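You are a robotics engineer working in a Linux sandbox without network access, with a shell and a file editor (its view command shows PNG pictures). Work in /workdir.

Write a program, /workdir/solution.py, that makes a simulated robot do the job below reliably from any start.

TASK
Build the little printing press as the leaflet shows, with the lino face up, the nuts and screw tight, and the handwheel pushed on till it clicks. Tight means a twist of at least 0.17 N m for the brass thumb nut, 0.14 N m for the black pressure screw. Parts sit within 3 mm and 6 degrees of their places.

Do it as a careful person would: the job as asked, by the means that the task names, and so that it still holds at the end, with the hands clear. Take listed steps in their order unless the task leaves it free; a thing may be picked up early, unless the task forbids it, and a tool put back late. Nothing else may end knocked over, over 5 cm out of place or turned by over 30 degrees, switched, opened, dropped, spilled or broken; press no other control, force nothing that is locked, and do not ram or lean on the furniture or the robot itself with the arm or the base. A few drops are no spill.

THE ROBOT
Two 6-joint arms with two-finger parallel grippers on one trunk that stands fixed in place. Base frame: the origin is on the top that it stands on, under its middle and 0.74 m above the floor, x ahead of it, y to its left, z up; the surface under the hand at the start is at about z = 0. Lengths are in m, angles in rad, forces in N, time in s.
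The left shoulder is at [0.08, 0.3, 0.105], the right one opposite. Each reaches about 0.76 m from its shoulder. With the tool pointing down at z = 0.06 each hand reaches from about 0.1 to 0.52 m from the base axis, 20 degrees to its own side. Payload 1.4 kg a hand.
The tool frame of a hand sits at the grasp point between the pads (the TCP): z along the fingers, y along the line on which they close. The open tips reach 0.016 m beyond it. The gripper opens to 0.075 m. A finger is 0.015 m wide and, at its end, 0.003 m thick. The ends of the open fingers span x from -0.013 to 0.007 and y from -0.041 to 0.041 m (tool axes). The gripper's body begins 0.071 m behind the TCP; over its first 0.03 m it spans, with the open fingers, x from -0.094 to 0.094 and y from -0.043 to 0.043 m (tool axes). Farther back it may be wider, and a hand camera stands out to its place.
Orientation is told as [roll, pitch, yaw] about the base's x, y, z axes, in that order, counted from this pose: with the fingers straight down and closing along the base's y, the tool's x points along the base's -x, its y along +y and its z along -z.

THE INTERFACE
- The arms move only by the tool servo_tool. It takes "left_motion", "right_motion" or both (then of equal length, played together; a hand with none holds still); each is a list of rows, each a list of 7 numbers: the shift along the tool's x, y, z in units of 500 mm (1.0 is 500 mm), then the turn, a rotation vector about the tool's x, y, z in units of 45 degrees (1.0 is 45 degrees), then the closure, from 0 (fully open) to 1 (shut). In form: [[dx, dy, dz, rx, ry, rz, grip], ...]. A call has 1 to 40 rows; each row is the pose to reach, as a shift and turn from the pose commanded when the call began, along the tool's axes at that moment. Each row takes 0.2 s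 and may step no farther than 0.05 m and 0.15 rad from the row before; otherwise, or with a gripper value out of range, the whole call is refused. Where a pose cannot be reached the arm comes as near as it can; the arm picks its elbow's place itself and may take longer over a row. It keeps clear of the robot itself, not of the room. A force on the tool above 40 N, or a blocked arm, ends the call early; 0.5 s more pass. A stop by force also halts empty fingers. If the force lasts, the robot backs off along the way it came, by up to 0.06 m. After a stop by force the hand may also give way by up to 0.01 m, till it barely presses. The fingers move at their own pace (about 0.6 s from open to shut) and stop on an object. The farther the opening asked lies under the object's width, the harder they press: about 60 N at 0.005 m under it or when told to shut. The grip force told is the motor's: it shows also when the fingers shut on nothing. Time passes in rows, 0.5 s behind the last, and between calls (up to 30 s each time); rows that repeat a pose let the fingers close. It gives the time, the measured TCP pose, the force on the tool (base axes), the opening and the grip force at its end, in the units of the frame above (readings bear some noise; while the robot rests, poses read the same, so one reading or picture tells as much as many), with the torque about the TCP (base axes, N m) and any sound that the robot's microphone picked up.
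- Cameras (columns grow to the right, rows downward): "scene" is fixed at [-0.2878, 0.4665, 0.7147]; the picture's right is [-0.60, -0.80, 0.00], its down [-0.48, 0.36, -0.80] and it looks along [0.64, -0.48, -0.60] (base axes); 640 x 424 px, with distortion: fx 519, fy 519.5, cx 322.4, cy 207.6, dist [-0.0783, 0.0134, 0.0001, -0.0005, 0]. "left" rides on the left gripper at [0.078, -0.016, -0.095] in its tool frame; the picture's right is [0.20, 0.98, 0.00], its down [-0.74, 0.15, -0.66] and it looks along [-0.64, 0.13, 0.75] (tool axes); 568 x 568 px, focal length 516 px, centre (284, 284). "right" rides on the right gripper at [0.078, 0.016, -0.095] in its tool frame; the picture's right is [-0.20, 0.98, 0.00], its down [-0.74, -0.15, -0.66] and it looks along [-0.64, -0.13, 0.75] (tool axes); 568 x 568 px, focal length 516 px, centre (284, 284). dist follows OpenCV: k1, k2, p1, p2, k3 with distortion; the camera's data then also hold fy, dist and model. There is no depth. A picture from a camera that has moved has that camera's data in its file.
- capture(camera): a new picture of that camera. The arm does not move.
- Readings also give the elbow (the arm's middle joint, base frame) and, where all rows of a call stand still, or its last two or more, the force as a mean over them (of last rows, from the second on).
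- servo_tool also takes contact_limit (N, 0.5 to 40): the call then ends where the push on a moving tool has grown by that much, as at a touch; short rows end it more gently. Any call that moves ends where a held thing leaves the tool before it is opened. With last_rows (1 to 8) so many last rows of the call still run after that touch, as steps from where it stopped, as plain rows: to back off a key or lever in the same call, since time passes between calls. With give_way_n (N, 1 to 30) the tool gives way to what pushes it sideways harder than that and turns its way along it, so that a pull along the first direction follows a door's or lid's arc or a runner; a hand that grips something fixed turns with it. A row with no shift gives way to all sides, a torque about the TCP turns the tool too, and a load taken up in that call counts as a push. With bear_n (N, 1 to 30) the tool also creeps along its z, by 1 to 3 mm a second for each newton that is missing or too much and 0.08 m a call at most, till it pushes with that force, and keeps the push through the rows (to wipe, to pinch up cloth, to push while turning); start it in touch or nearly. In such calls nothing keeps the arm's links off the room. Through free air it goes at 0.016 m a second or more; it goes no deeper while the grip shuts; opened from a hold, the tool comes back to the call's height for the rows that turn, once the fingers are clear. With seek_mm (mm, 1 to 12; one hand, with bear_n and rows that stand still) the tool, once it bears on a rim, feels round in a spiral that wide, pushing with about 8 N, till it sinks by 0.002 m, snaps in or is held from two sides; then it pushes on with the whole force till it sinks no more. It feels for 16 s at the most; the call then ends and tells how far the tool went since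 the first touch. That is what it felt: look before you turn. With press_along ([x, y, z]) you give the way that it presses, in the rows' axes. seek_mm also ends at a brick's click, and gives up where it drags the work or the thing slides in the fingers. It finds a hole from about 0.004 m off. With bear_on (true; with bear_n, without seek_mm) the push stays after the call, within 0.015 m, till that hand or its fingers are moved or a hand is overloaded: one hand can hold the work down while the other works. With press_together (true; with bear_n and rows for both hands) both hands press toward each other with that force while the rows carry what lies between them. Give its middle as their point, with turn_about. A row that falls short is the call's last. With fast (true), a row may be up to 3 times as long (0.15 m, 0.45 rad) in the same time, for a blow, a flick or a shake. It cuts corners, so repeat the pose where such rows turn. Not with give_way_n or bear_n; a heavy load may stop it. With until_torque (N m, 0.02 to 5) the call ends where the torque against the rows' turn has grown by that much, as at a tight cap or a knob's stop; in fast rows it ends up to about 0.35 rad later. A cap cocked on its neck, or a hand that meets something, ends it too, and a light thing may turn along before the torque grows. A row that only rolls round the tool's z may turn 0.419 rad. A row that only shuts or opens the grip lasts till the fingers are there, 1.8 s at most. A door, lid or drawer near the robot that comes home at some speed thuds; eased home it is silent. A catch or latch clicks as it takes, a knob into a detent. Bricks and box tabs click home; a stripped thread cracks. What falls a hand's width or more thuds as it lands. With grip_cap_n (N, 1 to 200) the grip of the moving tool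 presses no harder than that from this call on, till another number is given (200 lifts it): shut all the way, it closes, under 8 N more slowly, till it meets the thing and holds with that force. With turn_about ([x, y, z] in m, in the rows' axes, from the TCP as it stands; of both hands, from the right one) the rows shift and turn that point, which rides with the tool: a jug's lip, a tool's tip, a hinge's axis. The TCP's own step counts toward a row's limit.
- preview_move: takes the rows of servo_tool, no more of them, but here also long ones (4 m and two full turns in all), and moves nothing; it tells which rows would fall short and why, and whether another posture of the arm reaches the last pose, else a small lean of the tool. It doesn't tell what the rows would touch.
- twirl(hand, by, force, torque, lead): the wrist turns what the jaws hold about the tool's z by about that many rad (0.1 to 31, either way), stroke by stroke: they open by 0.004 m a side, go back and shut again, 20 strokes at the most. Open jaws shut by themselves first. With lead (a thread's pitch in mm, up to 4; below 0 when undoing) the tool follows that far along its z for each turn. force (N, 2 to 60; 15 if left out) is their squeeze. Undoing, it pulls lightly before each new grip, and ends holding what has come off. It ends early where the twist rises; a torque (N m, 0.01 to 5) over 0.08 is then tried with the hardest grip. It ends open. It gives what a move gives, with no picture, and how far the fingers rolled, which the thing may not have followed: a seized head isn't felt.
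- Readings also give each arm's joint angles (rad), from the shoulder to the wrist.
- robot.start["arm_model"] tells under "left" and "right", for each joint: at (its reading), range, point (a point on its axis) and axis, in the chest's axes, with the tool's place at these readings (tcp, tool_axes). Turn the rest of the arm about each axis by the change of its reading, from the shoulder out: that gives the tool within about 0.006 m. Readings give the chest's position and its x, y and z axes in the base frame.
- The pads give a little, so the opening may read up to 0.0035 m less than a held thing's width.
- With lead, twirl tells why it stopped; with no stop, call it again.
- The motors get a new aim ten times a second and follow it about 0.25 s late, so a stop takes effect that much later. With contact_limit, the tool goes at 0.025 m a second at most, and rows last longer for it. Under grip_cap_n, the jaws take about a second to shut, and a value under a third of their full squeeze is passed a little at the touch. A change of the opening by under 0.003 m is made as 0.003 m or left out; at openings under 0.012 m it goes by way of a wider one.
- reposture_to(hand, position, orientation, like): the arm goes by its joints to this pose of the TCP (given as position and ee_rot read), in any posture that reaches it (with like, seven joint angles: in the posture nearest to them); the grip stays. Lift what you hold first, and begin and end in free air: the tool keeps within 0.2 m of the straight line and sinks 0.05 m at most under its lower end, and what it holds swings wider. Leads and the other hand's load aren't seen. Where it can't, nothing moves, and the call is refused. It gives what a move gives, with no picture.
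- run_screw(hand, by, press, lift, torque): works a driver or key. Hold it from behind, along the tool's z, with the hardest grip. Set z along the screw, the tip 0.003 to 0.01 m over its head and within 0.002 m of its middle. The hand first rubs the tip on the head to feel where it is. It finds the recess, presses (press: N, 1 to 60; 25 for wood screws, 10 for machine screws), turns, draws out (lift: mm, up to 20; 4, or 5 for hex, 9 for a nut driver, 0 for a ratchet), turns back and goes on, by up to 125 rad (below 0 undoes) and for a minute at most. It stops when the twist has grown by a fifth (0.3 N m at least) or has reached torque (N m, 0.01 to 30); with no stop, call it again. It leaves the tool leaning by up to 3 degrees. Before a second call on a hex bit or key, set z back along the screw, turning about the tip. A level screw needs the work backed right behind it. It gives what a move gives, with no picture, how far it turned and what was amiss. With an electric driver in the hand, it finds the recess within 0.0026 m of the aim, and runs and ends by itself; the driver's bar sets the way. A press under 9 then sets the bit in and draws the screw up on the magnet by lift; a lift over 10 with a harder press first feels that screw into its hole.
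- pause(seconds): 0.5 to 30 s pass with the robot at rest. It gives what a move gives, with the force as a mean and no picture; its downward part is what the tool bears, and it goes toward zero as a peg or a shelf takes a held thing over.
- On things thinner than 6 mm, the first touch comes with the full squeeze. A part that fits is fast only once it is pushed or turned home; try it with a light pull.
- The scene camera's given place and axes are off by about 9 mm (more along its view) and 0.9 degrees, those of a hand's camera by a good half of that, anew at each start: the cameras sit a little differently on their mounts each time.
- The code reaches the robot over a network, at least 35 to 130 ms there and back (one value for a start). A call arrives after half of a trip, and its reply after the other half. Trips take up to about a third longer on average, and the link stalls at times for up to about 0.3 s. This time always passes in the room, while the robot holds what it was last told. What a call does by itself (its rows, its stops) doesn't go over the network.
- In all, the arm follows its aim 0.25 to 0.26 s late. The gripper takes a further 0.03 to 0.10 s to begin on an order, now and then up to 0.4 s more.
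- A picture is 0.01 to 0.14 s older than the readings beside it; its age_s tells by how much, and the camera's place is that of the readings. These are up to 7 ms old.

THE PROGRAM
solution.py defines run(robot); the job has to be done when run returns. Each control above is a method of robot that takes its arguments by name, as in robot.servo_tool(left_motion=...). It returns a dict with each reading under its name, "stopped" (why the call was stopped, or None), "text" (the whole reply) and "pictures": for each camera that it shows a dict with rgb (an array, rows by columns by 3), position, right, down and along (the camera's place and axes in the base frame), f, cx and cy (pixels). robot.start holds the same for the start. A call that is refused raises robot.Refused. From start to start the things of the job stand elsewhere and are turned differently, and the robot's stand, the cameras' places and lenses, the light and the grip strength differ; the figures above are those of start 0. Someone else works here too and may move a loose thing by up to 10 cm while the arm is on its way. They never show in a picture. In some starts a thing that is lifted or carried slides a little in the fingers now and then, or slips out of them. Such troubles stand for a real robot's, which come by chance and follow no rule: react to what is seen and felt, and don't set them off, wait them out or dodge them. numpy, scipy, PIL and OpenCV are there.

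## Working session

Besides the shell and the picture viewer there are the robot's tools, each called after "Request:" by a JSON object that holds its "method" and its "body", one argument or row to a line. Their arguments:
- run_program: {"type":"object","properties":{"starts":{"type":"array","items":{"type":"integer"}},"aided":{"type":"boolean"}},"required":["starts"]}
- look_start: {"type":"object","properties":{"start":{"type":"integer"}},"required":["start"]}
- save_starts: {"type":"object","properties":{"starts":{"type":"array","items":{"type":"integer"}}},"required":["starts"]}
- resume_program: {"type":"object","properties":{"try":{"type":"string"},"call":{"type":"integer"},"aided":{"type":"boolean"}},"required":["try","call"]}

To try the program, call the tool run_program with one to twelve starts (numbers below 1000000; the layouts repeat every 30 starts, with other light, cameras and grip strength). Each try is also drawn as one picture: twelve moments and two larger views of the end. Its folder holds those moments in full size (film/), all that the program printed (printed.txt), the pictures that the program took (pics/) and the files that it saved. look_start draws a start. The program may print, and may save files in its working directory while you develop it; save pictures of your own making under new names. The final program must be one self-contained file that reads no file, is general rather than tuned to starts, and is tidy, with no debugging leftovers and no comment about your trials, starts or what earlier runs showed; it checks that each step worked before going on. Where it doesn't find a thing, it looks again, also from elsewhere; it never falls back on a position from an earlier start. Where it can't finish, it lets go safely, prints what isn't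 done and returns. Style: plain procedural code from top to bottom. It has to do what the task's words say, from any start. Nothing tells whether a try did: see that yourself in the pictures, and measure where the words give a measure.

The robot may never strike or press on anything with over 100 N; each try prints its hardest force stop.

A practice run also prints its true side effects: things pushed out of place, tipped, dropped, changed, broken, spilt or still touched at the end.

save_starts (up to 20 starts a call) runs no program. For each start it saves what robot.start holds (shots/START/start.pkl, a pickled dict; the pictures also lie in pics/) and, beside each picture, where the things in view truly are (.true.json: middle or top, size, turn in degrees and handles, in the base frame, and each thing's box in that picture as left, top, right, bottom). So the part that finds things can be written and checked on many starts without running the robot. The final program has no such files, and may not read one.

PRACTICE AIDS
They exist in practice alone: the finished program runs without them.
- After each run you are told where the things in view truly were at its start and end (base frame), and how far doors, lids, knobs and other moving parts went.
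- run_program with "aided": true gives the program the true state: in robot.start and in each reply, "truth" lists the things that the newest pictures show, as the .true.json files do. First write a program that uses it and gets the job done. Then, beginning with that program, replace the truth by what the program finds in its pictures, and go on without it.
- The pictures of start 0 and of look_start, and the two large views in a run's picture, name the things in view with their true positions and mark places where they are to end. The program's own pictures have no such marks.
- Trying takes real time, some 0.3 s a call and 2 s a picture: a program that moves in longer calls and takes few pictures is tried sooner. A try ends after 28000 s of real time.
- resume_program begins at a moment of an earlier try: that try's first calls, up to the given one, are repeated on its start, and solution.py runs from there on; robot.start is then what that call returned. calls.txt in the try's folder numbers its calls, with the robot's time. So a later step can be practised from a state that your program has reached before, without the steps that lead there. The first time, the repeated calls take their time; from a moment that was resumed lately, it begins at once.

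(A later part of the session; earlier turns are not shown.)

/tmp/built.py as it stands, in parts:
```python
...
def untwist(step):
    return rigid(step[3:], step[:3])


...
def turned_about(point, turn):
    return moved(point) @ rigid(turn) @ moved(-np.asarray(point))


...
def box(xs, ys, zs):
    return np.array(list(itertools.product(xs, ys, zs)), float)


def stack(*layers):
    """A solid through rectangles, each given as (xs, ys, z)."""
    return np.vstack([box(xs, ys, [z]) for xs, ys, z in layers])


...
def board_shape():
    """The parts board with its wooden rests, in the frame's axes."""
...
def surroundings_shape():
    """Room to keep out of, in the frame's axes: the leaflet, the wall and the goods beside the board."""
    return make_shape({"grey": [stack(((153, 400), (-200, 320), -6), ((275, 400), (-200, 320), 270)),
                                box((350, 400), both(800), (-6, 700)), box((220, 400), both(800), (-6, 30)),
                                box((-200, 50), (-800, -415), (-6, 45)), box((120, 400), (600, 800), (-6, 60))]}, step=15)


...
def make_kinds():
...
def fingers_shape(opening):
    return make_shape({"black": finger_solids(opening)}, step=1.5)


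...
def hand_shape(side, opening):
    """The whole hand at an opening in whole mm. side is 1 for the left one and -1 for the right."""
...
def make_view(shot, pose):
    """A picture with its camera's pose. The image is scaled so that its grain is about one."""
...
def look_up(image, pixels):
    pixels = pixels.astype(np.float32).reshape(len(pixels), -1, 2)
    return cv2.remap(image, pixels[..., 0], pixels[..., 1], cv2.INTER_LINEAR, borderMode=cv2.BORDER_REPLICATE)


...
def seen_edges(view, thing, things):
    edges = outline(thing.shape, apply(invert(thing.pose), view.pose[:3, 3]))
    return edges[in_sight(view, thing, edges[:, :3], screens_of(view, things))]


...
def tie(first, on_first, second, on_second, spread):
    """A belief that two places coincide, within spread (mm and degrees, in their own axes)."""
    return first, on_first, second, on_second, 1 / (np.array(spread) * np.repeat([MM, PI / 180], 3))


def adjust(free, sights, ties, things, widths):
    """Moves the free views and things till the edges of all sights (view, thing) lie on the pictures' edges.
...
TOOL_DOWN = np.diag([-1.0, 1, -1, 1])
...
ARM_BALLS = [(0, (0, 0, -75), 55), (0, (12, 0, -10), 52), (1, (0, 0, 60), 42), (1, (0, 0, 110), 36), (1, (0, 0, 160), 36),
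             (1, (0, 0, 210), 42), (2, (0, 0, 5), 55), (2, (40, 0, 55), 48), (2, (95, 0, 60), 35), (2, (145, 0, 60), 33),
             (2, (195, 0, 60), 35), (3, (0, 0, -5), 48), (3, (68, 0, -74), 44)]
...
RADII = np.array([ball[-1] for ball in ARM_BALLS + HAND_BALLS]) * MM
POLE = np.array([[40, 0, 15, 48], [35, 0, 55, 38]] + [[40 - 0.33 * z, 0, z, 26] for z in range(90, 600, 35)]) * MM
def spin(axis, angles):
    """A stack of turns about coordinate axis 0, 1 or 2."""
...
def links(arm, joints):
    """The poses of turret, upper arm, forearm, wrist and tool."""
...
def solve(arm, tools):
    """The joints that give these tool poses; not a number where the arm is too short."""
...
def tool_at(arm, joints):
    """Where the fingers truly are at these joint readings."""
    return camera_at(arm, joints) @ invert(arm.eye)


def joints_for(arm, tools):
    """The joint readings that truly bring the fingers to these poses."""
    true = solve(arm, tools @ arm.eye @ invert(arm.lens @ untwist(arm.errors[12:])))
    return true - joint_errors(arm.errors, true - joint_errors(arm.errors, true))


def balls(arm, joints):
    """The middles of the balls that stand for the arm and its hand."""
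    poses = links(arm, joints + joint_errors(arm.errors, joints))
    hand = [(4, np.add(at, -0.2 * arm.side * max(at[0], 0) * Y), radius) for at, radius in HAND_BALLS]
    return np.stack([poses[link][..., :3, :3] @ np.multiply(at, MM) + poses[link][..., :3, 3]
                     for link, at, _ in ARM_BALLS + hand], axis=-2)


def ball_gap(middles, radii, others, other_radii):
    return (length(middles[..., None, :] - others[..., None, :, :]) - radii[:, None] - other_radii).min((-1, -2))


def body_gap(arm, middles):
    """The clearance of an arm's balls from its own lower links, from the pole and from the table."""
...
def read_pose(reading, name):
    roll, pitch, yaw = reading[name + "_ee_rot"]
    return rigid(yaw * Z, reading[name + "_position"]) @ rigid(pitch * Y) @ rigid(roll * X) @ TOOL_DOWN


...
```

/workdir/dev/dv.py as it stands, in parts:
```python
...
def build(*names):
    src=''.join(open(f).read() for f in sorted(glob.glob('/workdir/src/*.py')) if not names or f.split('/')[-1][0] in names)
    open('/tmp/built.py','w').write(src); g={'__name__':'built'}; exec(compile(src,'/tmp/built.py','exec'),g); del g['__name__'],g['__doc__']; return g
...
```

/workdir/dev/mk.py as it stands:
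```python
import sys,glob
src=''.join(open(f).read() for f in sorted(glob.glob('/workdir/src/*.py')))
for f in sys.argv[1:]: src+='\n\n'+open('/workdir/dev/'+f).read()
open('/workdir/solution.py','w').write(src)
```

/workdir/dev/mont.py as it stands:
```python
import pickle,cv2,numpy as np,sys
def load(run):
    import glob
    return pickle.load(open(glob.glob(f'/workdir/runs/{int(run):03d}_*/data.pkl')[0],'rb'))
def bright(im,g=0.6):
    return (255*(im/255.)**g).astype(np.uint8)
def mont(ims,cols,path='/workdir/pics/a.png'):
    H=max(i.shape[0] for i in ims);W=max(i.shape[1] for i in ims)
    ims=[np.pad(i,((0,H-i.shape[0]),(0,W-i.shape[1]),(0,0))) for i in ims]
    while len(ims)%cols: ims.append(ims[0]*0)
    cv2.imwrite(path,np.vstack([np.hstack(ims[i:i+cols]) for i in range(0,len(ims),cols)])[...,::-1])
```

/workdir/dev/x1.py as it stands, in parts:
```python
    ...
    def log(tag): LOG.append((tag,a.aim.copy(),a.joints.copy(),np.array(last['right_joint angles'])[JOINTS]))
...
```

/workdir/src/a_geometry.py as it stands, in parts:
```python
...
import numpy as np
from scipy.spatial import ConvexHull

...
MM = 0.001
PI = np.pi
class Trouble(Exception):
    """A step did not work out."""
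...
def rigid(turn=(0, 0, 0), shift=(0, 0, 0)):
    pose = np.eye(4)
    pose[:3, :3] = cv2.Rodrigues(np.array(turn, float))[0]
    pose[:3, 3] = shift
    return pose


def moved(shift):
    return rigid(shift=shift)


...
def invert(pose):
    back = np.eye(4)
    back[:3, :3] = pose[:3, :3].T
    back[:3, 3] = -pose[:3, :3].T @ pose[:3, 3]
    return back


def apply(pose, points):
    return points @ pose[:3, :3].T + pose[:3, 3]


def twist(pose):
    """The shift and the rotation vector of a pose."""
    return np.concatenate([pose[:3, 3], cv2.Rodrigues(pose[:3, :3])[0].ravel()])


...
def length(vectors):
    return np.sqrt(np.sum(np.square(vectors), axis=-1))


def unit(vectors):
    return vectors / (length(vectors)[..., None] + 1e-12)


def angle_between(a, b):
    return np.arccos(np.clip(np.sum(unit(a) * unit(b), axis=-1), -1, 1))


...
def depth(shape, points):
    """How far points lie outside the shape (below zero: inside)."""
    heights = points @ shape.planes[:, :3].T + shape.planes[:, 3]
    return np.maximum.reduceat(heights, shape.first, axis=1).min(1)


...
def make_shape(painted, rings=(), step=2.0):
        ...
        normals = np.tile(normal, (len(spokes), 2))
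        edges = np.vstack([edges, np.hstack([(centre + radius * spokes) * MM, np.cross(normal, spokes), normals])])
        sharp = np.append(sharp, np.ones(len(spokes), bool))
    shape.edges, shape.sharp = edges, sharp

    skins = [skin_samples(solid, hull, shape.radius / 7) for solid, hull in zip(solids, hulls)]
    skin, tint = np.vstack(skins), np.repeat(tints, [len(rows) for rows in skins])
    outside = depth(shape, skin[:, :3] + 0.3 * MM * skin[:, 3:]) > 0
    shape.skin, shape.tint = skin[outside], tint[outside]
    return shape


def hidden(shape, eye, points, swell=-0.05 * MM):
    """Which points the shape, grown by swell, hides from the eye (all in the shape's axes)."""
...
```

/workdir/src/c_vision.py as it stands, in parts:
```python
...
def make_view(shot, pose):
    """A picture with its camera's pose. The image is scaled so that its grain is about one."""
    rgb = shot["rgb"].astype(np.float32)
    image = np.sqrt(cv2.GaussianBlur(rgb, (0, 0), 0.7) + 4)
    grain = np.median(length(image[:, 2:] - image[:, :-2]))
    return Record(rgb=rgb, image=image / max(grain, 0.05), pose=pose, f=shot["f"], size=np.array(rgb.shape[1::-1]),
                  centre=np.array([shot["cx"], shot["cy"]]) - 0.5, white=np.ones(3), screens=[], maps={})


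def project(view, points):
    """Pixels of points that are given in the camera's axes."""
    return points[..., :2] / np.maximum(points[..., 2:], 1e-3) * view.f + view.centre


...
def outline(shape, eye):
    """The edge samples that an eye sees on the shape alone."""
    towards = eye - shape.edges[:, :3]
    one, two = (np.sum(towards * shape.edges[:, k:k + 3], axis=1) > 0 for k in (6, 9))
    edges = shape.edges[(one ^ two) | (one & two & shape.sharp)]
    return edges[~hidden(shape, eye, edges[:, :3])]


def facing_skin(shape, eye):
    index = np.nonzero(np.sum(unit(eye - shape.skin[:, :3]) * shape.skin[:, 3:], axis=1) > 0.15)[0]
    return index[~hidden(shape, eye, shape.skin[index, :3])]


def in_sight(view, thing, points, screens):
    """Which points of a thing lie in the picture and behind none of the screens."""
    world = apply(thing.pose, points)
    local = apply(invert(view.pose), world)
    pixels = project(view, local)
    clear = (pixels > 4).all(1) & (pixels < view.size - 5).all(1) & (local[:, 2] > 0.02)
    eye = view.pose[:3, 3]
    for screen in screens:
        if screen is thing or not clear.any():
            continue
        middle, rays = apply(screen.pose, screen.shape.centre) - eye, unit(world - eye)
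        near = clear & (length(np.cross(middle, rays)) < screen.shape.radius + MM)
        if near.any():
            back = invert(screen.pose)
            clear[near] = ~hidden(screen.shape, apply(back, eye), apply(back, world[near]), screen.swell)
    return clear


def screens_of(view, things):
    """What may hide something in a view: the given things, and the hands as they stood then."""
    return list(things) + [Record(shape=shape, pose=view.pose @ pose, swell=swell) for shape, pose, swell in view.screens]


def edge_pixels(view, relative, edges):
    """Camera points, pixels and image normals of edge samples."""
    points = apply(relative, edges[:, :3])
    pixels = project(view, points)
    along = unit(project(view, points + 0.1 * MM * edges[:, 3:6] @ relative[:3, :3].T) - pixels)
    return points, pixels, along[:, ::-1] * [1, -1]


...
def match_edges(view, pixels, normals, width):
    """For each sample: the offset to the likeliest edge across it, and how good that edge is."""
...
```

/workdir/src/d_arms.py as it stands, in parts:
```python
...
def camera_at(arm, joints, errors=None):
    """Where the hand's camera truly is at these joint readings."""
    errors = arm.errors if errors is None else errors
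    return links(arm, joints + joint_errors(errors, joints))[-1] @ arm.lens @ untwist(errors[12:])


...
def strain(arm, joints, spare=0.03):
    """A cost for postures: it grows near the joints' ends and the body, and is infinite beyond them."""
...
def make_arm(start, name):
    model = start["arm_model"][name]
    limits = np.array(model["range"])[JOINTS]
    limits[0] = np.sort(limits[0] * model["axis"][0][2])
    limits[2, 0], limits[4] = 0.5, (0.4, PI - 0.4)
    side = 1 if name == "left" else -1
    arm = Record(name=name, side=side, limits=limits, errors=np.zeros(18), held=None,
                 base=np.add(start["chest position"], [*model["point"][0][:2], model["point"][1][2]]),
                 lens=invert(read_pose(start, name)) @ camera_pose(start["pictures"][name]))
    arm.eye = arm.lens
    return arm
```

```bash
cd /workdir/dev; cat > c3.py <<'E'
from dv import *
globals().update(build())
np.set_printoptions(precision=1)
L=pickle.load(open(sorted(glob.glob('../runs/*/log.pkl'))[-1],'rb'));a=Record(base=np.array([.06,-.3,.105]))
for j in range(4):
    R=[l for l in L if l[0]=='j%d'%j]
    for k in ([j] if j==0 else [1,2,3]): print(j,k,' '.join('%3.0f'%((l[3][k]-R[0][3][k])*1e3) for l in R),'  lag %.0f'%((R[-1][1]-R[-1][3])[k]*1e3))
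for t in dict.fromkeys(l[0] for l in L if l[0][:3] in('rep','dit','nea')):
    R=[l for l in L if l[0]==t];E=np.array([(links(a,l[2])[-1]-links(a,l[1])[-1])[:3,3]*1e3 for l in R]);J=np.array([(l[1]-l[3])*1e3 for l in R])
    print(t,'mean',E.mean(0),'sd',E[:4].std(0),E[4:].std(0),'lag',J.mean(0),J.std(0))
E
python c3.py
```

```text
0 0   0   4   4   4   4   7  11  12  12  14  14  14  16  18  18  18  23  24  28  28   lag 6
1 1   0   9   9  10  10  10  16  19  19  19  19  22  26  26  28  29  31  31  35  35   lag 8
1 2   0   0   0   0   0   0   0   0   0   0   0   0   0   0   0   0   0   0   0   0   lag -2
1 3   0   0   0  -2  -2  -2   0   0  -2  -2  -2   0   0  -2  -2  -2  -2  -2  -2  -2   lag -1
2 1   0   0   0   0   0   0  -2  -2  -2  -2  -2  -2  -2  -2  -2  -2  -2  -2  -2  -2   lag -4
2 2   0   4   5   5   5  12  12  12  17  17  17  17  21  21  24  24  28  28  30  30   lag 5
2 3   0   0   0   0   0   0   0   0   0   0   0   0   0   0   0   0   0   0   0   0   lag -1
3 1   0   0   0   0   0   0   0   0   0   0   0   0   0   0   0   0   0   0   0   0   lag -4
3 2   0   0   0   0   0   0   0   0   0   0   0   0  -1   0  -1  -1  -1  -1  -1  -1   lag -4
3 3   0   0   0   9   9  10  10  10  10  19  19  19  23  24  26  26  26  26  37  35   lag 1
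rep1_0 mean [ 0.5 -1.7  0.9] sd [0.6 0.6 0.4] [0.3 0.2 1.2] lag [  6.2 -16.7  19.5 -17.9   1.4   7.3] [1.6 2.6 3.7 3.  1.1 2.4]
rep4_0 mean [-0.6 -1.4  0.2] sd [0.3 0.3 0.3] [0.7 0.7 0.3] lag [  6.3 -12.8  13.7 -16.2   1.8   7.7] [2.1 2.  1.9 1.2 1.6 2.8]
rep4_3 mean [-0.9 -1.2 -0.2] sd [0.4 0.3 0.4] [0.5 0.2 0.4] lag [  5.8 -12.2  10.6 -14.9   1.6   6.9] [1.4 1.1 2.6 1.2 1.5 2.3]
rep10_0 mean [-0.5 -1.1 -0.4] sd [0.2 0.2 0.2] [0.4 0.5 0.4] lag [  5.1 -13.3  11.1 -14.3   1.9   6.2] [1.6 1.3 2.  1.9 1.3 2.3]
near mean [-1.5 -1.2 -2. ] sd [2.7 2.1 2.8] [2.8 1.2 3.3] lag [ 6.1 -4.5 -3.1 -4.3  3.3  9. ] [ 4.8  9.1 10.   9.1  5.4  5.9]
dither8 mean [-0.5 -1.2 -1.1] sd [0.5 0.7 0.6] [0.8 0.4 0.3] lag [ 5.1 -4.2 -0.9 -2.   2.8  7.8] [2.3 1.8 1.7 1.9 1.9 3.4]
dither12 mean [-1.1 -1.6 -1.2] sd [0.2 0.  0.3] [0.3 0.4 0.2] lag [ 7.  -4.4 -0.9 -3.8  2.7  8.3] [1.6 1.9 2.4 1.5 1.7 1.4]
dither16 mean [-1.1 -1.2 -1.4] sd [0.1 0.2 0.1] [0.1 0.1 0.3] lag [ 6.9 -2.1 -3.8 -2.   4.2  8.7] [0.8 1.2 0.6 1.1 1.5 1.6]
```

```bash
cd /workdir; df -h . | tail -1; du -sh runs; python - <<'E'
s=open('src/a_geometry.py').read()
s=s.replace('''def apply(pose, points):
    return points @ pose[:3, :3].T + pose[:3, 3]
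''','''def apply(pose, points):
    return points @ pose[:3, :3].T + pose[:3, 3]


def apply_all(poses, points):
    return points @ np.swapaxes(poses[:, :3, :3], 1, 2) + poses[:, None, :3, 3]
''')
s=s.replace('''    shape.skin, shape.tint = skin[outside], tint[outside]
''','''    shape.skin, shape.tint = skin[outside], tint[outside]
    points = np.vstack([shape.hull_points, shape.skin[:, :3]])
    shape.cloud = points[np.unique((points / min(0.018, shape.radius / 3)).round(), axis=0, return_index=True)[1]]
''')
open('src/a_geometry.py','w').write(s)
s=open('src/c_vision.py').read()
s=s.replace("white=np.ones(3), screens=[], maps={})","white=np.median(rgb, axis=(0, 1)),\n                  screens=[], balls=np.zeros((0, 4)), maps={})")
s=s.replace('''    eye = view.pose[:3, 3]
    for screen in screens:
        if screen is thing or not clear.any():
            continue
        middle, rays = apply(screen.pose, screen.shape.centre) - eye, unit(world - eye)
        near = clear & (length(np.cross(middle, rays)) < screen.shape.radius + MM)
        if near.any():
            back = invert(screen.pose)
            clear[near] = ~hidden(screen.shape, apply(back, eye), apply(back, world[near]), screen.swell)
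    return clear
''','''    eye = view.pose[:3, 3]
    rays, reach = unit(placed - eye), length(placed - eye)[:, None]
    ahead = rays @ (view.balls[:, :3] - eye).T
    clear &= ~((length(view.balls[:, :3] - eye) ** 2 - ahead ** 2 < view.balls[:, 3] ** 2) & (ahead > 0) & (ahead < reach)).any(1)
    for screen in screens:
        middle = apply(screen.pose, screen.shape.centre) - eye
        near = clear & (middle @ middle - (rays @ middle) ** 2 < (screen.shape.radius + 2 * MM) ** 2)
        if screen is not thing and near.any():
            back = invert(screen.pose)
            clear[near] = ~hidden(screen.shape, apply(back, eye), apply(back, placed[near]), screen.swell)
    return clear
''')
s=s.replace('''    world = apply(thing.pose, points)
    local = apply(invert(view.pose), world)''','''    placed = apply(thing.pose, points)
    local = apply(invert(view.pose), placed)''')
s+='''

def fit_score(view, thing, things):
    """How well the picture bears out a thing's edges, and the share of them that is in sight."""
    whole = outline(thing.shape, apply(invert(thing.pose), view.pose[:3, 3]))
    edges = whole[in_sight(view, thing, whole[:, :3], screens_of(view, things))]
    if len(edges) < 12:
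        return 0, 0
    _, pixels, normals = edge_pixels(view, invert(view.pose) @ thing.pose, edges)
    return match_edges(view, pixels, normals, 1)[1].mean(), len(edges) / len(whole)
'''
open('src/c_vision.py','w').write(s)
E
cat > src/c_with_search.py <<'E'

# ---------------------------------------------------------------- searching pictures

TINTS = ["green", "bronze", "brass", "black", "red", "steel", "wood", "print"]
BORDER = 100


def tint_maps(view, size):
    """For each tint, how well each pixel's colour fits it."""
    red, green, blue = np.moveaxis(np.log(cv2.resize(view.rgb + 3, size, interpolation=cv2.INTER_AREA) / (view.white + 3)), 2, 0)
    maps = [np.clip((green - red) / 0.3, 0, 1)] + [0 * red + 0.5] * 7
    return maps


def edge_maps(view, size):
    """For eight directions, how clearly an edge runs by each pixel."""
    small = cv2.resize(view.image, size, interpolation=cv2.INTER_AREA)
    right, down = cv2.Sobel(small, -1, 1, 0) / 8, cv2.Sobel(small, -1, 0, 1) / 8
    cosine, sine = (right ** 2 - down ** 2).sum(2), (2 * right * down).sum(2)
    power = np.hypot(cosine, sine) + 1e-6
    crest = np.maximum(np.sqrt(power) - 0.8 * cv2.blur(np.sqrt(power), (7, 7)), 0) ** 2
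    fits = [np.maximum(0, (cosine * np.cos(turn) + sine * np.sin(turn)) / power) ** 2 for turn in np.arange(8) * PI / 4]
    return [cv2.GaussianBlur(cv2.dilate(fit * crest / (crest + 0.25), np.ones((3, 3))), (0, 0), 0.8) for fit in fits]


def feature_maps(view, shrink):
    """Edge and tint maps at a reduced size, with a neutral value on the fingers and round the picture."""
    if shrink not in view.maps:
        size = tuple(view.size // shrink)
        maps = np.array(edge_maps(view, size) + tint_maps(view, size), np.float32)
        covered = np.zeros(size[::-1], np.uint8)
        for shape, pose, _ in view.screens[:1]:
            for solid in shape.solids:
                cv2.fillConvexPoly(covered, cv2.convexHull((project(view, apply(pose, solid)) / shrink).astype(np.int32)), 1)
        maps[:, cv2.dilate(covered, np.ones((3, 3))) > 0] = 0.3
        view.maps[shrink] = np.pad(maps, ((0, 0), (BORDER, BORDER), (BORDER, BORDER)), constant_values=0.3)
    return view.maps[shrink]


def features(shape, eye):
    """A sample of the edges and skin that show from about this eye: points, edge directions and tint channels."""
    way = eye - shape.centre
    key = (*np.round(unit(way) * 8), length(way) < 4 * shape.radius)
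    if key not in shape.outlines:
        chance = np.random.default_rng(0)
        edges, skin = outline(shape, eye), facing_skin(shape, eye)
        edges, skin = edges[np.resize(chance.permutation(len(edges)), 72)], np.resize(chance.permutation(skin), 24)
        shape.outlines[key] = (np.vstack([edges[:, :3], shape.skin[skin, :3]]), edges[:, 3:6],
                               [8 + TINTS.index(tint) for tint in shape.tint[skin]])
    return shape.outlines[key]


def slide(view, shape, poses, reach):
    """Shifts each pose by up to reach pixels to where it fits the picture best. Gives (score, pose), best first."""
    relative = invert(view.pose) @ poses
    middles = apply_all(relative, shape.centre[None])[:, 0]
    shrink = 2 ** int(np.clip(np.log2(shape.radius * view.f / length(middles[0]) / 13), 1, 3))
    points, directions, tints = map(np.array, zip(*[features(shape, invert(pose)[:3, 3]) for pose in relative]))
    pixels = project(view, apply_all(relative, points))
    along = project(view, apply_all(relative, points[:, :72] + 0.1 * MM * directions)) - pixels[:, :72]
    channels = np.hstack([np.round(np.arctan2(along[..., 1], along[..., 0]) * 8 / PI + 4).astype(int) % 8, tints])
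    maps, reach = feature_maps(view, shrink), int(reach / shrink) + 1
    windows = np.lib.stride_tricks.sliding_window_view(maps, (2 * reach + 1,) * 2, axis=(1, 2))
    corners = (((pixels + 0.5) / shrink).astype(int) + BORDER - reach).clip(0, np.array(windows.shape[2:0:-1]) - 1)
    found = []
    for pose, middle, channel, corner in zip(relative, middles, channels, corners):
        scores = windows[channel, corner[:, 1], corner[:, 0]].mean(0)
        shift = np.array(np.unravel_index(scores.argmax(), scores.shape))[::-1] - reach
        ray = np.append(middle[:2] / middle[2] + shift * shrink / view.f, 1)
        found.append((scores.max(), view.pose @ rigid(np.cross(unit(middle), unit(ray))) @ pose))
    return sorted(found, key=lambda entry: -entry[0])


def resting(shape, up, height=0):
    """The pose of a shape that rests this way up, with its middle over the origin."""
    pose = rigid(unit(np.cross(up, Z) + 1e-6 * X) * angle_between(up, Z)) @ moved(-shape.centre)
    return moved((height - apply(pose, shape.corners)[:, 2].min()) * Z) @ pose


def rest_poses(kind, step=10):
    """The different looking poses of a kind on a level top."""
    poses = []
    for up in kind.ups:
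        upright = abs(up @ kind.axis) > 0.99
        turns = np.arange(0, 360 / len(kind.twins) if upright else 360, 360 if upright and kind.round else step)
        poses += list(spin(2, np.radians(turns)) @ resting(kind.shape, up))
    return np.array(poses)


def search(view, kind, height, wanted):
    """Likely poses of a kind on a top at this height, at the places that are wanted. Gives (score, pose), best first."""
    found = []
    poses, eye = rest_poses(kind), view.pose[:3, 3]
    fitting = feature_maps(view, 4)[8 + TINTS.index(kind.tint), BORDER:, BORDER:]
    for pixel in itertools.product(range(55, view.size[0], 92), range(55, 400, 92)):
        ray = view.pose[:3, :3] @ np.append((pixel - view.centre) / view.f, 1)
        place = eye + ray * (eye[2] - height - kind.shape.centre[2]) / max(-ray[2], 0.01)
        column, row = np.array(pixel) // 4
        if wanted(place) and (fitting[max(row - 14, 0):row + 14, max(column - 14, 0):column + 14] > 0.45).sum() > 8:
            found += slide(view, kind.shape, moved((*place[:2], height)) @ poses, 52)[:3]
    return sorted(found, key=lambda entry: -entry[0])
E
cat > src/e_motion.py <<'E'

# ---------------------------------------------------------------- commanding the arms
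# A joint trails its command by its friction (the play) and by its load (the droop).

world = Record()
PLAY = np.array([4, 9, 10, 8, 7, 6]) * 0.001
FULL_OPENING = 0.075


def other(arm):
    return world.arms[arm is world.arms[0]]


def take(reading):
    for arm in world.arms:
        arm.joints = solve(arm, read_pose(reading, arm.name))
        arm.opening = reading[arm.name + "_gripper_width"]
        arm.force = np.array(reading[arm.name + "_wrist_force"])
    return reading


def send(arm, aims, **options):
    """Plays commanded postures as rows, and tells whether all of them were followed."""
    for first in range(0, len(aims), 24):
        batch = np.array(aims[first:first + 24])
        steps = [twist(pose) for pose in invert(links(arm, arm.aim)[-1]) @ links(arm, batch)[-1]]
        rows = [[*(step[:3] / 0.5).tolist(), *(step[3:] / (PI / 4)).tolist(), float(arm.closure)] for step in steps]
        reading = take(world.robot.servo_tool(**{arm.name + "_motion": rows}, **options))
        arm.aim = batch[-1]
        if reading["stopped"] or "out of reach" in reading["text"] or "would meet" in reading["text"]:
            arm.aim, arm.droop = arm.joints, np.zeros(6)
            return False
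    return True


def spaced(arm, start, end, shift, turn):
    """Postures from after start to end, so that the tool steps no farther than shift and turn."""
    tools = links(arm, np.linspace(start, end, 11))[-1]
    steps = np.array([twist(invert(a) @ b) for a, b in zip(tools, tools[1:])])
    count = int(10 * max(length(steps[:, :3]).max() / shift, length(steps[:, 3:]).max() / turn)) + 1
    return list(np.linspace(start, end, count + 1)[1:])


def glide(arm, postures, free=True):
    """Follows postures with a fading tremble that frees the joints from their friction. Free air tells the droop."""
    ways = PLAY * np.array(list(itertools.product((1, -1), repeat=6)))
    tips = links(arm, postures[-1] + np.vstack([ways, np.zeros(6)]))[-1][:, :3, 3]
    sizes = np.concatenate([np.full(len(postures), 2.0), np.linspace(2.6, 0.8, 11), [0]])
    tremble = (sizes * (-1) ** np.arange(len(sizes)))[:, None] * ways[length(tips[:-1] - tips[-1]).argmin()]
    aims = np.vstack([postures, np.tile(postures[-1], (12, 1))]) + arm.droop + tremble
    done = send(arm, spaced(arm, arm.aim, aims[0], 0.04, 0.12) + list(aims[1:]))
    if done and free:
        arm.droop = arm.droop + 0.8 * (postures[-1] - arm.joints)
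    return done


def set_fingers(arm, opening, **options):
    arm.closure = np.clip(1 - opening / FULL_OPENING, 0, 1)
    send(arm, [arm.aim] * 3, **options)


# ---------------------------------------------------------------- finding a free way

def obstacles():
    return world.fixtures + [part for part in world.parts if part.state != "held"]


def hand_of(arm):
    return hand_shape(arm.side, 5 * round(arm.opening / 0.005))


def clearance(arm, joints, far=0.04):
    """For a stack of postures: how far arm, hand and load keep from everything else, and their lowest points."""
    middles = balls(arm, joints)
    tools = tool_at(arm, joints)
    others = np.vstack([balls(other(arm), other(arm).joints), POLE[:, :3], middles[0, :1]])
    sizes = np.concatenate([RADII, POLE[:, 3], RADII[:1]])
    room = np.minimum(body_gap(arm, middles) + 0.02, ball_gap(middles, RADII, others[:len(RADII)], RADII))
    points = apply_all(tools, hand_of(arm).cloud)
    if arm.held:
        load = apply_all(tools @ invert(arm.held.grasp), arm.held.shape.cloud)
        room = np.minimum(room, ball_gap(load, np.zeros(load.shape[1]), others, sizes))
        points = np.hstack([points, load])
    lowest = points[..., 2].min(1)
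    radii = np.concatenate([RADII[6:len(ARM_BALLS)], np.zeros(points.shape[1])])
    points = np.hstack([middles[:, 6:len(ARM_BALLS)], points])
    for thing in obstacles():
        local = apply(invert(thing.pose), points)
        outside = np.maximum(thing.shape.low - local, local - thing.shape.high).max(-1) - radii
        near = outside < far
        if near.any():
            outside[near] = depth(thing.shape, local[near]) - np.broadcast_to(radii, near.shape)[near]
            room = np.minimum(room, outside.min(1))
    return np.minimum(room, far), lowest


def route(arm, goal):
    """Postures that lead to the goal, clear of everything and high over the table."""
    ends = np.array([arm.joints, goal])
    room, low = clearance(arm, ends)
    places = tool_at(arm, ends)

    def free(joints):
        away = length(tool_at(arm, joints)[:, None, :3, 3] - places[:, :3, 3])
        clear, lowest = clearance(arm, joints)
        return ((clear > np.minimum(world.margin, (room - 0.002 + 0.15 * away).min(1)))
                & (lowest > np.minimum(0.07 + world.margin, (low - 0.002 + 0.4 * away).min(1))))

    nodes = [ends - lift * np.eye(6)[1] for lift in (0.1, 0.2, 0.35, 0.5, 0.7)]
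    for step in (0.03, 0.06, 0.1):
        nodes += [joints_for(arm, places @ moved(-step * Z)), joints_for(arm, moved(step * Z) @ places)]
    shares = world.chance.uniform(size=(150, 1))
    nodes.append(ends[0] + shares * (ends[1] - ends[0]) + world.chance.normal((0, -0.4, 0, 0, 0, 0), 0.35, (150, 6)))
    nodes = np.vstack(nodes)
    nodes = nodes[np.isfinite(nodes).all(1)].clip(arm.limits[:, 0] + 0.04, arm.limits[:, 1] - 0.04)
    nodes = np.vstack([ends, nodes[free(nodes)]])
    costs = length((nodes[:, None] - nodes) * [1, 1, 1, 0.7, 0.7, 0.4]) + 0.1
    checked = set()
    for _ in range(400):
        before = dijkstra(costs, indices=1, return_predecessors=True)[1]
        if before[0] < 0:
            break
        path = [0]
        while path[-1] != 1:
            path.append(before[path[-1]])
        for leg in zip(path, path[1:]):
            if leg not in checked and not free(np.array(spaced(arm, *nodes[list(leg)], 0.012, 0.06))).all():
                costs[leg] = costs[leg[::-1]] = np.inf
                break
            checked.add(leg)
        else:
            return nodes[path[1:]]
    raise Trouble("the %s arm finds no free way" % arm.name)


def travel(arm, goal):
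    aims = [arm.aim]
    for posture in route(arm, goal) + arm.droop:
        aims += spaced(arm, aims[-1], posture, 0.035, 0.12) + [posture]
    if not send(arm, aims[1:]):
        raise Trouble("the %s arm was stopped on its way" % arm.name)


def park(arm):
    """Draws an arm back to its own side."""
    rest = solve(arm, moved((0.24, 0.41 * arm.side, 0.2)) @ rigid(0.55 * arm.side * Z) @ rigid(-0.3 * Y) @ TOOL_DOWN)
    if np.abs(arm.joints - rest).max() > 0.1:
        travel(arm, rest)
E
sed -i 's/^from scipy.spatial import ConvexHull/from scipy.optimize import least_squares\nfrom scipy.sparse.csgraph import dijkstra\nfrom scipy.spatial import ConvexHull/' src/a_geometry.py
cat dev/g2.py | head -40
```

```text
/dev/vda        252G  2.2G   79G   3% /
434M	runs
from models0 import *
from mont import *
np.set_printoptions(linewidth=200,suppress=True,precision=2)
def gfit(p,free,groups,sigs):
    for sig in sigs:
        cache={};Js=[];ds=[];ws=[];ng=len(groups);rp=[]
        for gi,(h,views,C) in enumerate(groups):
            for pic,w in views:
                w=round(w,4)
                if w not in cache:
                    M=Model(*hand(p,w),step=1.5);P0=M.points(*hand(p,w));dP=[]
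                    for k in free:
                        q=dict(p);q[k]+=0.1;dP.append((M.points(*hand(q,w))-P0)/0.1)
                    cache[w]=M,dP
                M,dP=cache[w]
                i,P,uv,n=samples(pic,M,C);k=(M.S[i,2]>-0.038)&(np.abs(M.S[i,5])+(M.S[i,2]>0.0155)>0.3);i,P,uv,n=i[k],P[k],uv[k],n[k]
                d,wt=match(pic,uv,n,sig)
                g=np.c_[n,-(n*P[:,:2]).sum(1)/P[:,2]]*pic['f']/P[:,2:3]
                Jm=np.zeros((len(i),6*ng+len(free)));Jm[:,6*gi:6*gi+6]=np.c_[g,np.cross(P,g)]
                for k,D in enumerate(dP): Jm[:,6*ng+k]=(g*(D[i]@C[:3,:3].T)).sum(1)
                Js.append(Jm);ds.append(d);ws.append(wt)
            E=C@mount0(h);rp+=[*E[:3,3],*Rot.from_matrix(E[:3,:3]).as_rotvec()]
        Jm,d,w=np.vstack(Js),np.concatenate(ds),np.concatenate(ws);x=np.zeros(Jm.shape[1])
        L=np.array(([1/0.004**2]*3+[1/0.006**2]*3)*ng+[0.3]*len(free));rp=np.r_[rp,np.zeros(len(free))]
        for _ in range(4):
            ww=w/(1+((d-Jm@x)/(0.4*sig))**2);x=np.linalg.solve((Jm.T*ww)@Jm+np.diag(L),(Jm.T*ww)@d-L*rp)
        for gi,g in enumerate(groups): g[2]=T(Rot.from_rotvec(x[6*gi+3:6*gi+6]).as_matrix(),x[6*gi:6*gi+3])@g[2]
        for k,dx in zip(free,x[6*ng:]): p[k]+=dx
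    print('score %.2f rms %.2f'%(w.mean(),np.sqrt((w*d*d).sum()/w.sum())),{k:round(float(v),1) for k,v in p.items()})
    return rp[:6*ng].reshape(-1,6)*1000
if __name__=='__main__':
    S=load(10)['shots'];p=dict(GP);p.update(a0=2,b0=7,a1=-9,b1=8,b3=11,a3=-38,b4=13)
    G=[[h,[(s['pic'],s['read'][h+'_gripper_width']) for s in S[i:i+4]],inv(mount0(h))] for h,i in(('left',0),('right',5))]
    G[1][2]=T(p=[-0.005,0,0])@G[1][2]
    print(gfit(p,[],G,(20,20,15,15,10,10,6)))
    free=['a0','b0','t0','z1','a1','b1','z2','t2','a3','b3','t3','a4','t4','c3']
    print(gfit(p,free,G,(10,10,8,8,6,6,4,4,3,3,2,2,1.5,1)))
    pickle.dump((p,G),open('gp.pkl','wb'))
    ims=[]
    for g,k in((0,0),(0,2),(0,3),(1,0)):
```

```bash
cd /workdir; cat > src/f_looking.py <<'E'

# ---------------------------------------------------------------- looking with the hand cameras

HERE = np.eye(4)
ORIGIN = Record(pose=HERE)
BOARD_TOP = 0.006
ERROR_SPREAD = np.array([0.04] * 6 + [0.06] * 6 + [0.003, 0.003, 0.006] + [0.008] * 3)


def make_thing(shape, pose, kind=None):
    return Record(shape=shape, pose=pose, kind=kind, swell=-MM, state="loose")


def middle_of(thing):
    return apply(thing.pose, thing.shape.centre)


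def scenery():
    return world.fixtures[:2] + world.parts


def anchor(thing, spread, pose=None):
    """A belief that a thing's middle is about where it is now, or at this pose. spread is in the base's axes."""
    pose = thing.pose if pose is None else pose
    place = moved(apply(pose, thing.shape.centre))
    return tie(ORIGIN, place, thing, invert(pose) @ place, spread)


def add_screens(view, arm, joints):
    """Tells a view where the robot is in its way."""
    partner = other(arm)
    view.screens = [(fingers_shape(round(arm.opening / MM)), invert(arm.eye), 0.7 * MM),
                    (hand_of(partner), invert(view.pose) @ tool_at(partner, partner.joints), 2 * MM)]
    middles = np.vstack([balls(each, at)[:len(ARM_BALLS)] for each, at in ((arm, joints), (partner, partner.joints))])
    view.balls = np.vstack([np.c_[middles, np.tile(RADII[:len(ARM_BALLS)], 2)], POLE])
    return view


def foreseen(arm, joints):
    """The view, without its picture, that an arm would have in a posture."""
    view = Record(pose=camera_at(arm, joints), f=arm.sample.f, size=arm.sample.size, centre=arm.sample.centre)
    return add_screens(view, arm, joints)


def snap(arm):
    """Takes a picture. Its white is the colour of the grey board."""
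    shot = world.robot.capture(camera=arm.name)["pictures"][arm.name]
    view = add_screens(make_view(shot, camera_at(arm, arm.joints)), arm, arm.joints)
    view.arm, view.joints = arm, arm.joints
    if world.fixtures:
        board = world.fixtures[1]
        points = box(np.arange(-160, 125, 10), np.arange(-370, 375, 10), [1.5]) * MM
        points = points[in_sight(view, board, points, screens_of(view, scenery()))]
        if len(points) > 25:
            arm.white = np.median(look_up(view.rgb, project(view, apply(invert(view.pose) @ board.pose, points))), axis=(0, 1))
    view.white = view.white if arm.white is None else arm.white
    return view


def viewpoints(arm, targets, near, far, count=4000):
    """Random postures whose camera has a target above the fingers. Gives joints, camera poses and costs."""
    ways = unit(world.chance.normal(size=(count, 3)))
    ways[:, 2] = -np.abs(ways[:, 2])
    right = unit(np.cross(ways, world.chance.normal(size=(count, 3))))
    cameras = np.tile(HERE, (count, 1, 1))
    cameras[:, :3] = np.stack([right, np.cross(ways, right), ways, targets - ways * world.chance.uniform(near, far, (count, 1))], 2)
    cameras = cameras[(cameras[:, 2, 3] > 0.04) & (ways[:, 2] < -0.1)] @ rigid(-0.24 * X)
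    joints = joints_for(arm, cameras @ invert(arm.eye))
    costs = strain(arm, joints, 0.06) + 0.15 * length(joints - arm.joints)
    return tuple(values[np.isfinite(costs)] for values in (joints, cameras, costs))


def go_to_best(arm, joints, costs, judge):
    """Goes to the cheapest posture that has room, with what judge adds to its cost."""
    ranked = []
    for k in np.argsort(costs)[:400]:
        room, lowest = clearance(arm, joints[k:k + 1])
        if room[0] > 1.2 * world.margin and lowest[0] > 0.03 + world.margin:
            ranked.append((costs[k] + judge(joints[k]), k))
            if len(ranked) == 30:
                break
    for cost, k in sorted(ranked)[:4]:
        if np.isfinite(cost):
            try:
                return travel(arm, joints[k])
            except Trouble as trouble:
                print(trouble)
    raise Trouble("the %s arm finds no place to look from" % arm.name)


def share_in_sight(view, thing):
    whole = outline(thing.shape, apply(invert(thing.pose), view.pose[:3, 3]))[::3, :3]
    return in_sight(view, thing, whole, screens_of(view, scenery())).mean()


def look_at(arm, thing, near, far, dislike):
    """A picture of a thing. dislike rates postures by their joints and the ways from the thing to the camera."""
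    joints, cameras, costs = viewpoints(arm, middle_of(thing), near, far)
    costs += dislike(joints, unit(cameras[:, :3, 3] - middle_of(thing)))
    go_to_best(arm, joints, costs, lambda posture: 5 * (1 - share_in_sight(foreseen(arm, posture), thing)))
    return snap(arm)


def best_fit(view, thing, poses, spread):
    """Refines each of the poses on a picture, and leaves the thing at the best. Gives its score and its share in sight."""
    fits = []
    for thing.pose in poses:
        scale = np.clip(thing.shape.radius / length(middle_of(thing) - view.pose[:3, 3]) * 25, 2.5, 7)
        adjust([thing], [(view, thing)], [anchor(thing, spread)], scenery(), np.geomspace(scale, 1, 8))
        fits.append((*fit_score(view, thing, scenery()), thing.pose))
    score, share, thing.pose = max(fits, key=lambda fit: fit[0])
    return score, share


# ---------------------------------------------------------------- calibration

def find_fingers(arm, views):
    """Finds where the camera sits on the hand, from the outline of the open fingers."""
    shape = Record(**vars(fingers_shape(round(FULL_OPENING / MM))))
    keep = (shape.edges[:, 2] > -0.038) & (np.abs(shape.edges[:, 5]) + (shape.edges[:, 2] > 0.0155) > 0.3)
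    shape.edges, shape.sharp = shape.edges[keep], shape.sharp[keep]
    fingers = make_thing(shape, invert(arm.lens))
    belief = tie(ORIGIN, fingers.pose @ arm.lens, fingers, arm.lens, (4, 4, 6, 0.35, 0.35, 0.35))
    views = [Record(**{**vars(view), "pose": HERE, "screens": [], "balls": POLE[:0]}) for view in views]
    points, _, normals = edge_pixels(views[0], fingers.pose, seen_edges(views[0], fingers, []))
    shifts = box(np.arange(-12, 12.1, 0.75), np.arange(-12, 12.1, 0.75), np.arange(-15, 15.1, 1.5)) * MM
    pixels, scores = project(views[0], points + shifts[:, None]), 0
    for view in views[:3]:
        slopes = np.dstack(np.gradient(cv2.GaussianBlur(view.image.mean(2), (0, 0), 1.7))[::-1])
        scores += np.abs(np.sum(look_up(slopes, pixels) * normals, axis=2)).clip(0, 3).mean(1)
    fingers.pose = moved(shifts[scores.argmax()]) @ fingers.pose
    adjust([fingers], [(view, fingers) for view in views], [belief], [], (4, 3, 2, 2, 1.5, 1, 1, 1))
    arm.eye = invert(fingers.pose)


def place_frame(pose):
    """Puts the frame, and with it all that stands in it, at a pose."""
    change = pose @ invert(world.frame.pose)
    for thing in [world.frame] + [part for part in world.parts if part.state == "fitted"]:
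        thing.pose = change @ thing.pose


def fit_arms():
    """Fits both arms' errors and the frame's place to all sightings of the frame."""
    def misses(values):
        frame = world.frame.pose @ untwist(values[36:])
        rows = [values[:36] / np.tile(ERROR_SPREAD, 2), frame[2, :2] / 0.002, [(frame[2, 3] - BOARD_TOP) / 0.002]]
        for arm, errors in zip(world.arms, (values[:18], values[18:36])):
            if arm.sightings:
                joints, frames, weights = map(np.array, zip(*arm.sightings))
                off = frames @ invert(frame) @ camera_at(arm, joints, errors)
                off = np.c_[off[:, :3, 3], (off[:, (2, 0, 1), (1, 2, 0)] - off[:, (1, 2, 0), (2, 0, 1)]) / 2]
                rows.append(np.einsum("nij,nj->ni", weights, off).ravel())
        return np.concatenate(rows)

    start = np.concatenate([arm.errors for arm in world.arms] + [np.zeros(6)])
    values = least_squares(misses, start, loss="soft_l1", f_scale=2, x_scale=0.01, max_nfev=15).x
    world.arms[0].errors, world.arms[1].errors = values[:18], values[18:36]
    for thing in world.fixtures:
        thing.pose = thing.pose @ untwist(values[36:])


def note_sighting(view, frame):
    """Uses a picture in which the frame was found at this pose to calibrate the arm."""
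    view.pose = world.frame.pose @ invert(frame) @ view.pose
    loose = tie(ORIGIN, view.pose, view, HERE, (20, 20, 20, 5, 5, 5))
    covariance = adjust([view], [(view, world.frame)], [loose], scenery(), (1.5, 1, 1))
    covariance = 9 * covariance + np.diag([MM] * 3 + [0.004] * 3) ** 2
    view.arm.sightings.append((view.joints, invert(view.pose) @ world.frame.pose, np.linalg.inv(np.linalg.cholesky(covariance))))
    fit_arms()
    view.pose = camera_at(view.arm, view.joints)


def sight_frame(view):
    """Finds the frame near its known place in a picture, and calibrates with it."""
    frame, known = world.frame, world.frame.pose
    turns = world.chance.normal(0, 0.06 / (1 + len(view.arm.sightings)), (12, 3))
    poses = np.array([turned_about(middle_of(frame), turn) for turn in turns]) @ known
    score, share = best_fit(view, frame, [pose for _, pose in slide(view, frame.shape, poses, 80)[:3]], (30, 30, 30, 6, 6, 6))
    found, frame.pose = frame.pose, known
    if score > 0.5 and share > 0.4:
        note_sighting(view, found)
    return score, share


def find_frame():
    """Looks over the table between the arms till the frame shows."""
    kind = world.kinds["frame"]
    for attempt in range(10):
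        arm = world.arms[attempt % 2]
        park(other(arm))
        target = np.array([0.35, 0, 0.05]) + world.chance.normal(0, (0.03, 0.1, 0)) * (attempt > 1)
        joints, cameras, costs = viewpoints(arm, target, 0.36, 0.44)
        costs += 10 * length(cameras[:, :3, 3] - (0.2, 0.2 * arm.side, 0.36))
        go_to_best(arm, joints, costs, lambda posture: 0)
        view = snap(arm)
        found = search(view, kind, BOARD_TOP, lambda place: length(place - target) < 0.35)
        world.frame = make_thing(kind.shape, HERE, kind)
        if found and best_fit(view, world.frame, [pose for _, pose in found[:8]], (30, 30, 30, 8, 8, 8))[0] > 0.52:
            pose = world.frame.pose if world.frame.pose[0, 0] > 0 else world.frame.pose @ rigid(PI * Z)
            world.fixtures = [world.frame, make_thing(board_shape(), pose), make_thing(surroundings_shape(), pose)]
            world.frame.pose = pose
            return note_sighting(view, pose)
    raise Trouble("the press frame was not found")


def calibrate(arm):
    """Looks at the frame from postures that differ as much as they can."""
    park(other(arm))
    views = [arm.sample]

    def sameness(joints, ways):
        earlier = np.array([sighting[0] for sighting in arm.sightings] + [arm.joints])
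        return 2 * np.exp(-length(joints[:, None] - earlier).min(1)) + 10 * np.maximum(0.4 - ways[:, 2], 0)

    while len(arm.sightings) < 7:
        if len(views) > 16:
            raise Trouble("the %s camera does not make out the frame" % arm.name)
        views.append(look_at(arm, world.frame, 0.33 if len(arm.sightings) < 3 else 0.25, 0.4, sameness))
        sight_frame(views[-1])
    find_fingers(arm, views)
E
cat > src/g_finding.py <<'E'

# ---------------------------------------------------------------- finding the parts

CELLS = box(np.arange(0, 600, 20), np.arange(-620, 621, 20), [20]) * MM


def cells_in_sight(view):
    """The table's cells that a view shows well, with the room round them."""
    table = Record(pose=HERE)
    near = (length(CELLS - view.pose[:3, 3]) < 0.42) & (unit(view.pose[:3, 3] - CELLS)[:, 2] > 0.5)
    near[near] = in_sight(view, table, CELLS[near], screens_of(view, [world.frame]))
    return cv2.erode(near.reshape(30, -1).astype(np.uint8), np.ones((3, 3))).ravel() > 0


def survey_view():
    """A picture of as much as possible of the table that still needs a look."""
    wanted = world.unseen * np.exp(-20 * depth(world.fixtures[1].shape, apply(invert(world.fixtures[1].pose), CELLS)).clip(0.1) + 2)
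    sides = [wanted * (arm.side * (CELLS[:, 1] - middle_of(world.frame)[1]) > -0.05) for arm in world.arms]
    k = int(sides[1].sum() * (1 + 2 * (world.looker is world.arms[1])) > sides[0].sum() * (1 + 2 * (world.looker is world.arms[0])))
    arm, wanted = world.arms[k], sides[k]
    world.looker = arm
    park(other(arm))
    targets = CELLS[world.chance.choice(len(CELLS), 4000, p=wanted / wanted.sum())]
    joints, cameras, costs = viewpoints(arm, targets, 0.26, 0.33)
    pixels = project(arm.sample, apply_all(np.linalg.inv(cameras), CELLS))
    shown = (np.abs(pixels - (284, 130)) < (240, 100)).all(2) & (length(CELLS - cameras[:, None, :3, 3]) < 0.4)
    worth = (shown & (unit(cameras[:, None, :3, 3] - CELLS)[..., 2] > 0.55)) @ wanted
    scale = 10 / worth.max()
    order = np.argsort(costs - scale * worth)[:400]
    go_to_best(arm, joints[order], np.arange(len(order)) * 0.005, lambda posture: -scale * wanted @ cells_in_sight(foreseen(arm, posture)))
    view = snap(arm)
    world.unseen *= np.where(cells_in_sight(view), 0.12, 1)
    return view
E
cat > src/z_run.py <<'E'

def begin(robot):
    world.robot, world.kinds, world.chance = robot, make_kinds(), np.random.default_rng(0)
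    world.arms = [make_arm(robot.start, name) for name in ("left", "right")]
    world.fixtures, world.parts, world.margin = [], [], 0.035
    world.unseen, world.looker = np.ones(len(CELLS)), None
    take(robot.start)
    for arm in world.arms:
        arm.aim, arm.sample = arm.joints, make_view(robot.start["pictures"][arm.name], HERE)
        find_fingers(arm, [arm.sample])
    find_frame()
    for arm in world.arms:
        calibrate(arm)
    world.margin = 0.012
E
python - <<'E'
s=open('/workdir/src/d_arms.py').read()
s=s.replace("errors=np.zeros(18), held=None,","errors=np.zeros(18), sightings=[], droop=np.zeros(6), closure=0,\n                 held=None, white=None,")
open('/workdir/src/d_arms.py','w').write(s)
E
cat > dev/spy.py <<'E'
import pickle as _pk,time as _tm,traceback as _tb,os as _os
np.set_printoptions(precision=1,suppress=True,linewidth=200)
class Spy:
    def __init__(s,robot): s.r=robot;s.start=robot.start;s.Refused=robot.Refused;s.log=[];s.truth=None;s.n=0
    def __getattr__(s,name):
        def call(**kw):
            r=getattr(s.r,name)(**kw);s.n+=1;s.truth=r.get('truth',s.truth)
            s.log.append((name,kw,{k:({c:{a:b for a,b in p.items() if a!='rgb'} for c,p in v.items()} if k=='pictures' else v) for k,v in r.items()}));return r
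        return call
def saved(f):
    def run(robot):
        spy=Spy(robot);t0=_tm.time();c0=_tm.process_time()
        try: f(spy)
        except Exception: _tb.print_exc();print(_tb.format_exc()[-900:])
        print('real %.0f s cpu %.0f s'%(_tm.time()-t0,_tm.process_time()-c0))
        if not hasattr(robot,'fake'): _pk.dump((robot.start,spy.log),open('calls.pkl','wb'))
    return run
E
cat > dev/x2.py <<'E'
def explore(robot):
    s0=sight_frame
    def sf(view):
        r=s0(view);print(view.arm.name[0],'%.2f %.2f'%r,end=' | ');return r
    globals()['sight_frame']=sf
    begin(robot);print('frame',twist(world.frame.pose)*1000)
    V=[]
    for k in range(22):
        v=survey_view();V.append(dict(n=robot.n,truth=robot.truth,**{a:b for a,b in vars(v).items() if a not in('arm','image','rgb','screens')},rgb=v.rgb.astype(np.uint8),hand=v.arm.name,eye=v.arm.eye));print('%.0f'%world.unseen.sum(),end=' ')
    for a in world.arms: print(a.errors*1000,twist(invert(a.lens)@a.eye)*1000)
    _pk.dump((V,world.frame.pose),open('survey.pkl','wb'))
run=saved(explore)
E
python dev/mk.py spy.py x2.py; python -c "
import sys;sys.path.insert(0,'/workdir');import solution"
```

```text
(no output)
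```

```bash
cd /workdir; ls src dev/spy.py dev/x2.py; wc -l solution.py; tail -15 solution.py
```

```text
dev/spy.py
dev/x2.py

src:
a_geometry.py
b_shapes.py
c_vision.py
c_with_search.py
d_arms.py
e_motion.py
f_looking.py
g_finding.py
z_run.py
1201 solution.py
    return run


def explore(robot):
    s0=sight_frame
    def sf(view):
        r=s0(view);print(view.arm.name[0],'%.2f %.2f'%r,end=' | ');return r
    globals()['sight_frame']=sf
    begin(robot);print('frame',twist(world.frame.pose)*1000)
    V=[]
    for k in range(22):
        v=survey_view();V.append(dict(n=robot.n,truth=robot.truth,**{a:b for a,b in vars(v).items() if a not in('arm','image','rgb','screens')},rgb=v.rgb.astype(np.uint8),hand=v.arm.name,eye=v.arm.eye));print('%.0f'%world.unseen.sum(),end=' ')
    for a in world.arms: print(a.errors*1000,twist(invert(a.lens)@a.eye)*1000)
    _pk.dump((V,world.frame.pose),open('survey.pkl','wb'))
run=saved(explore)
```

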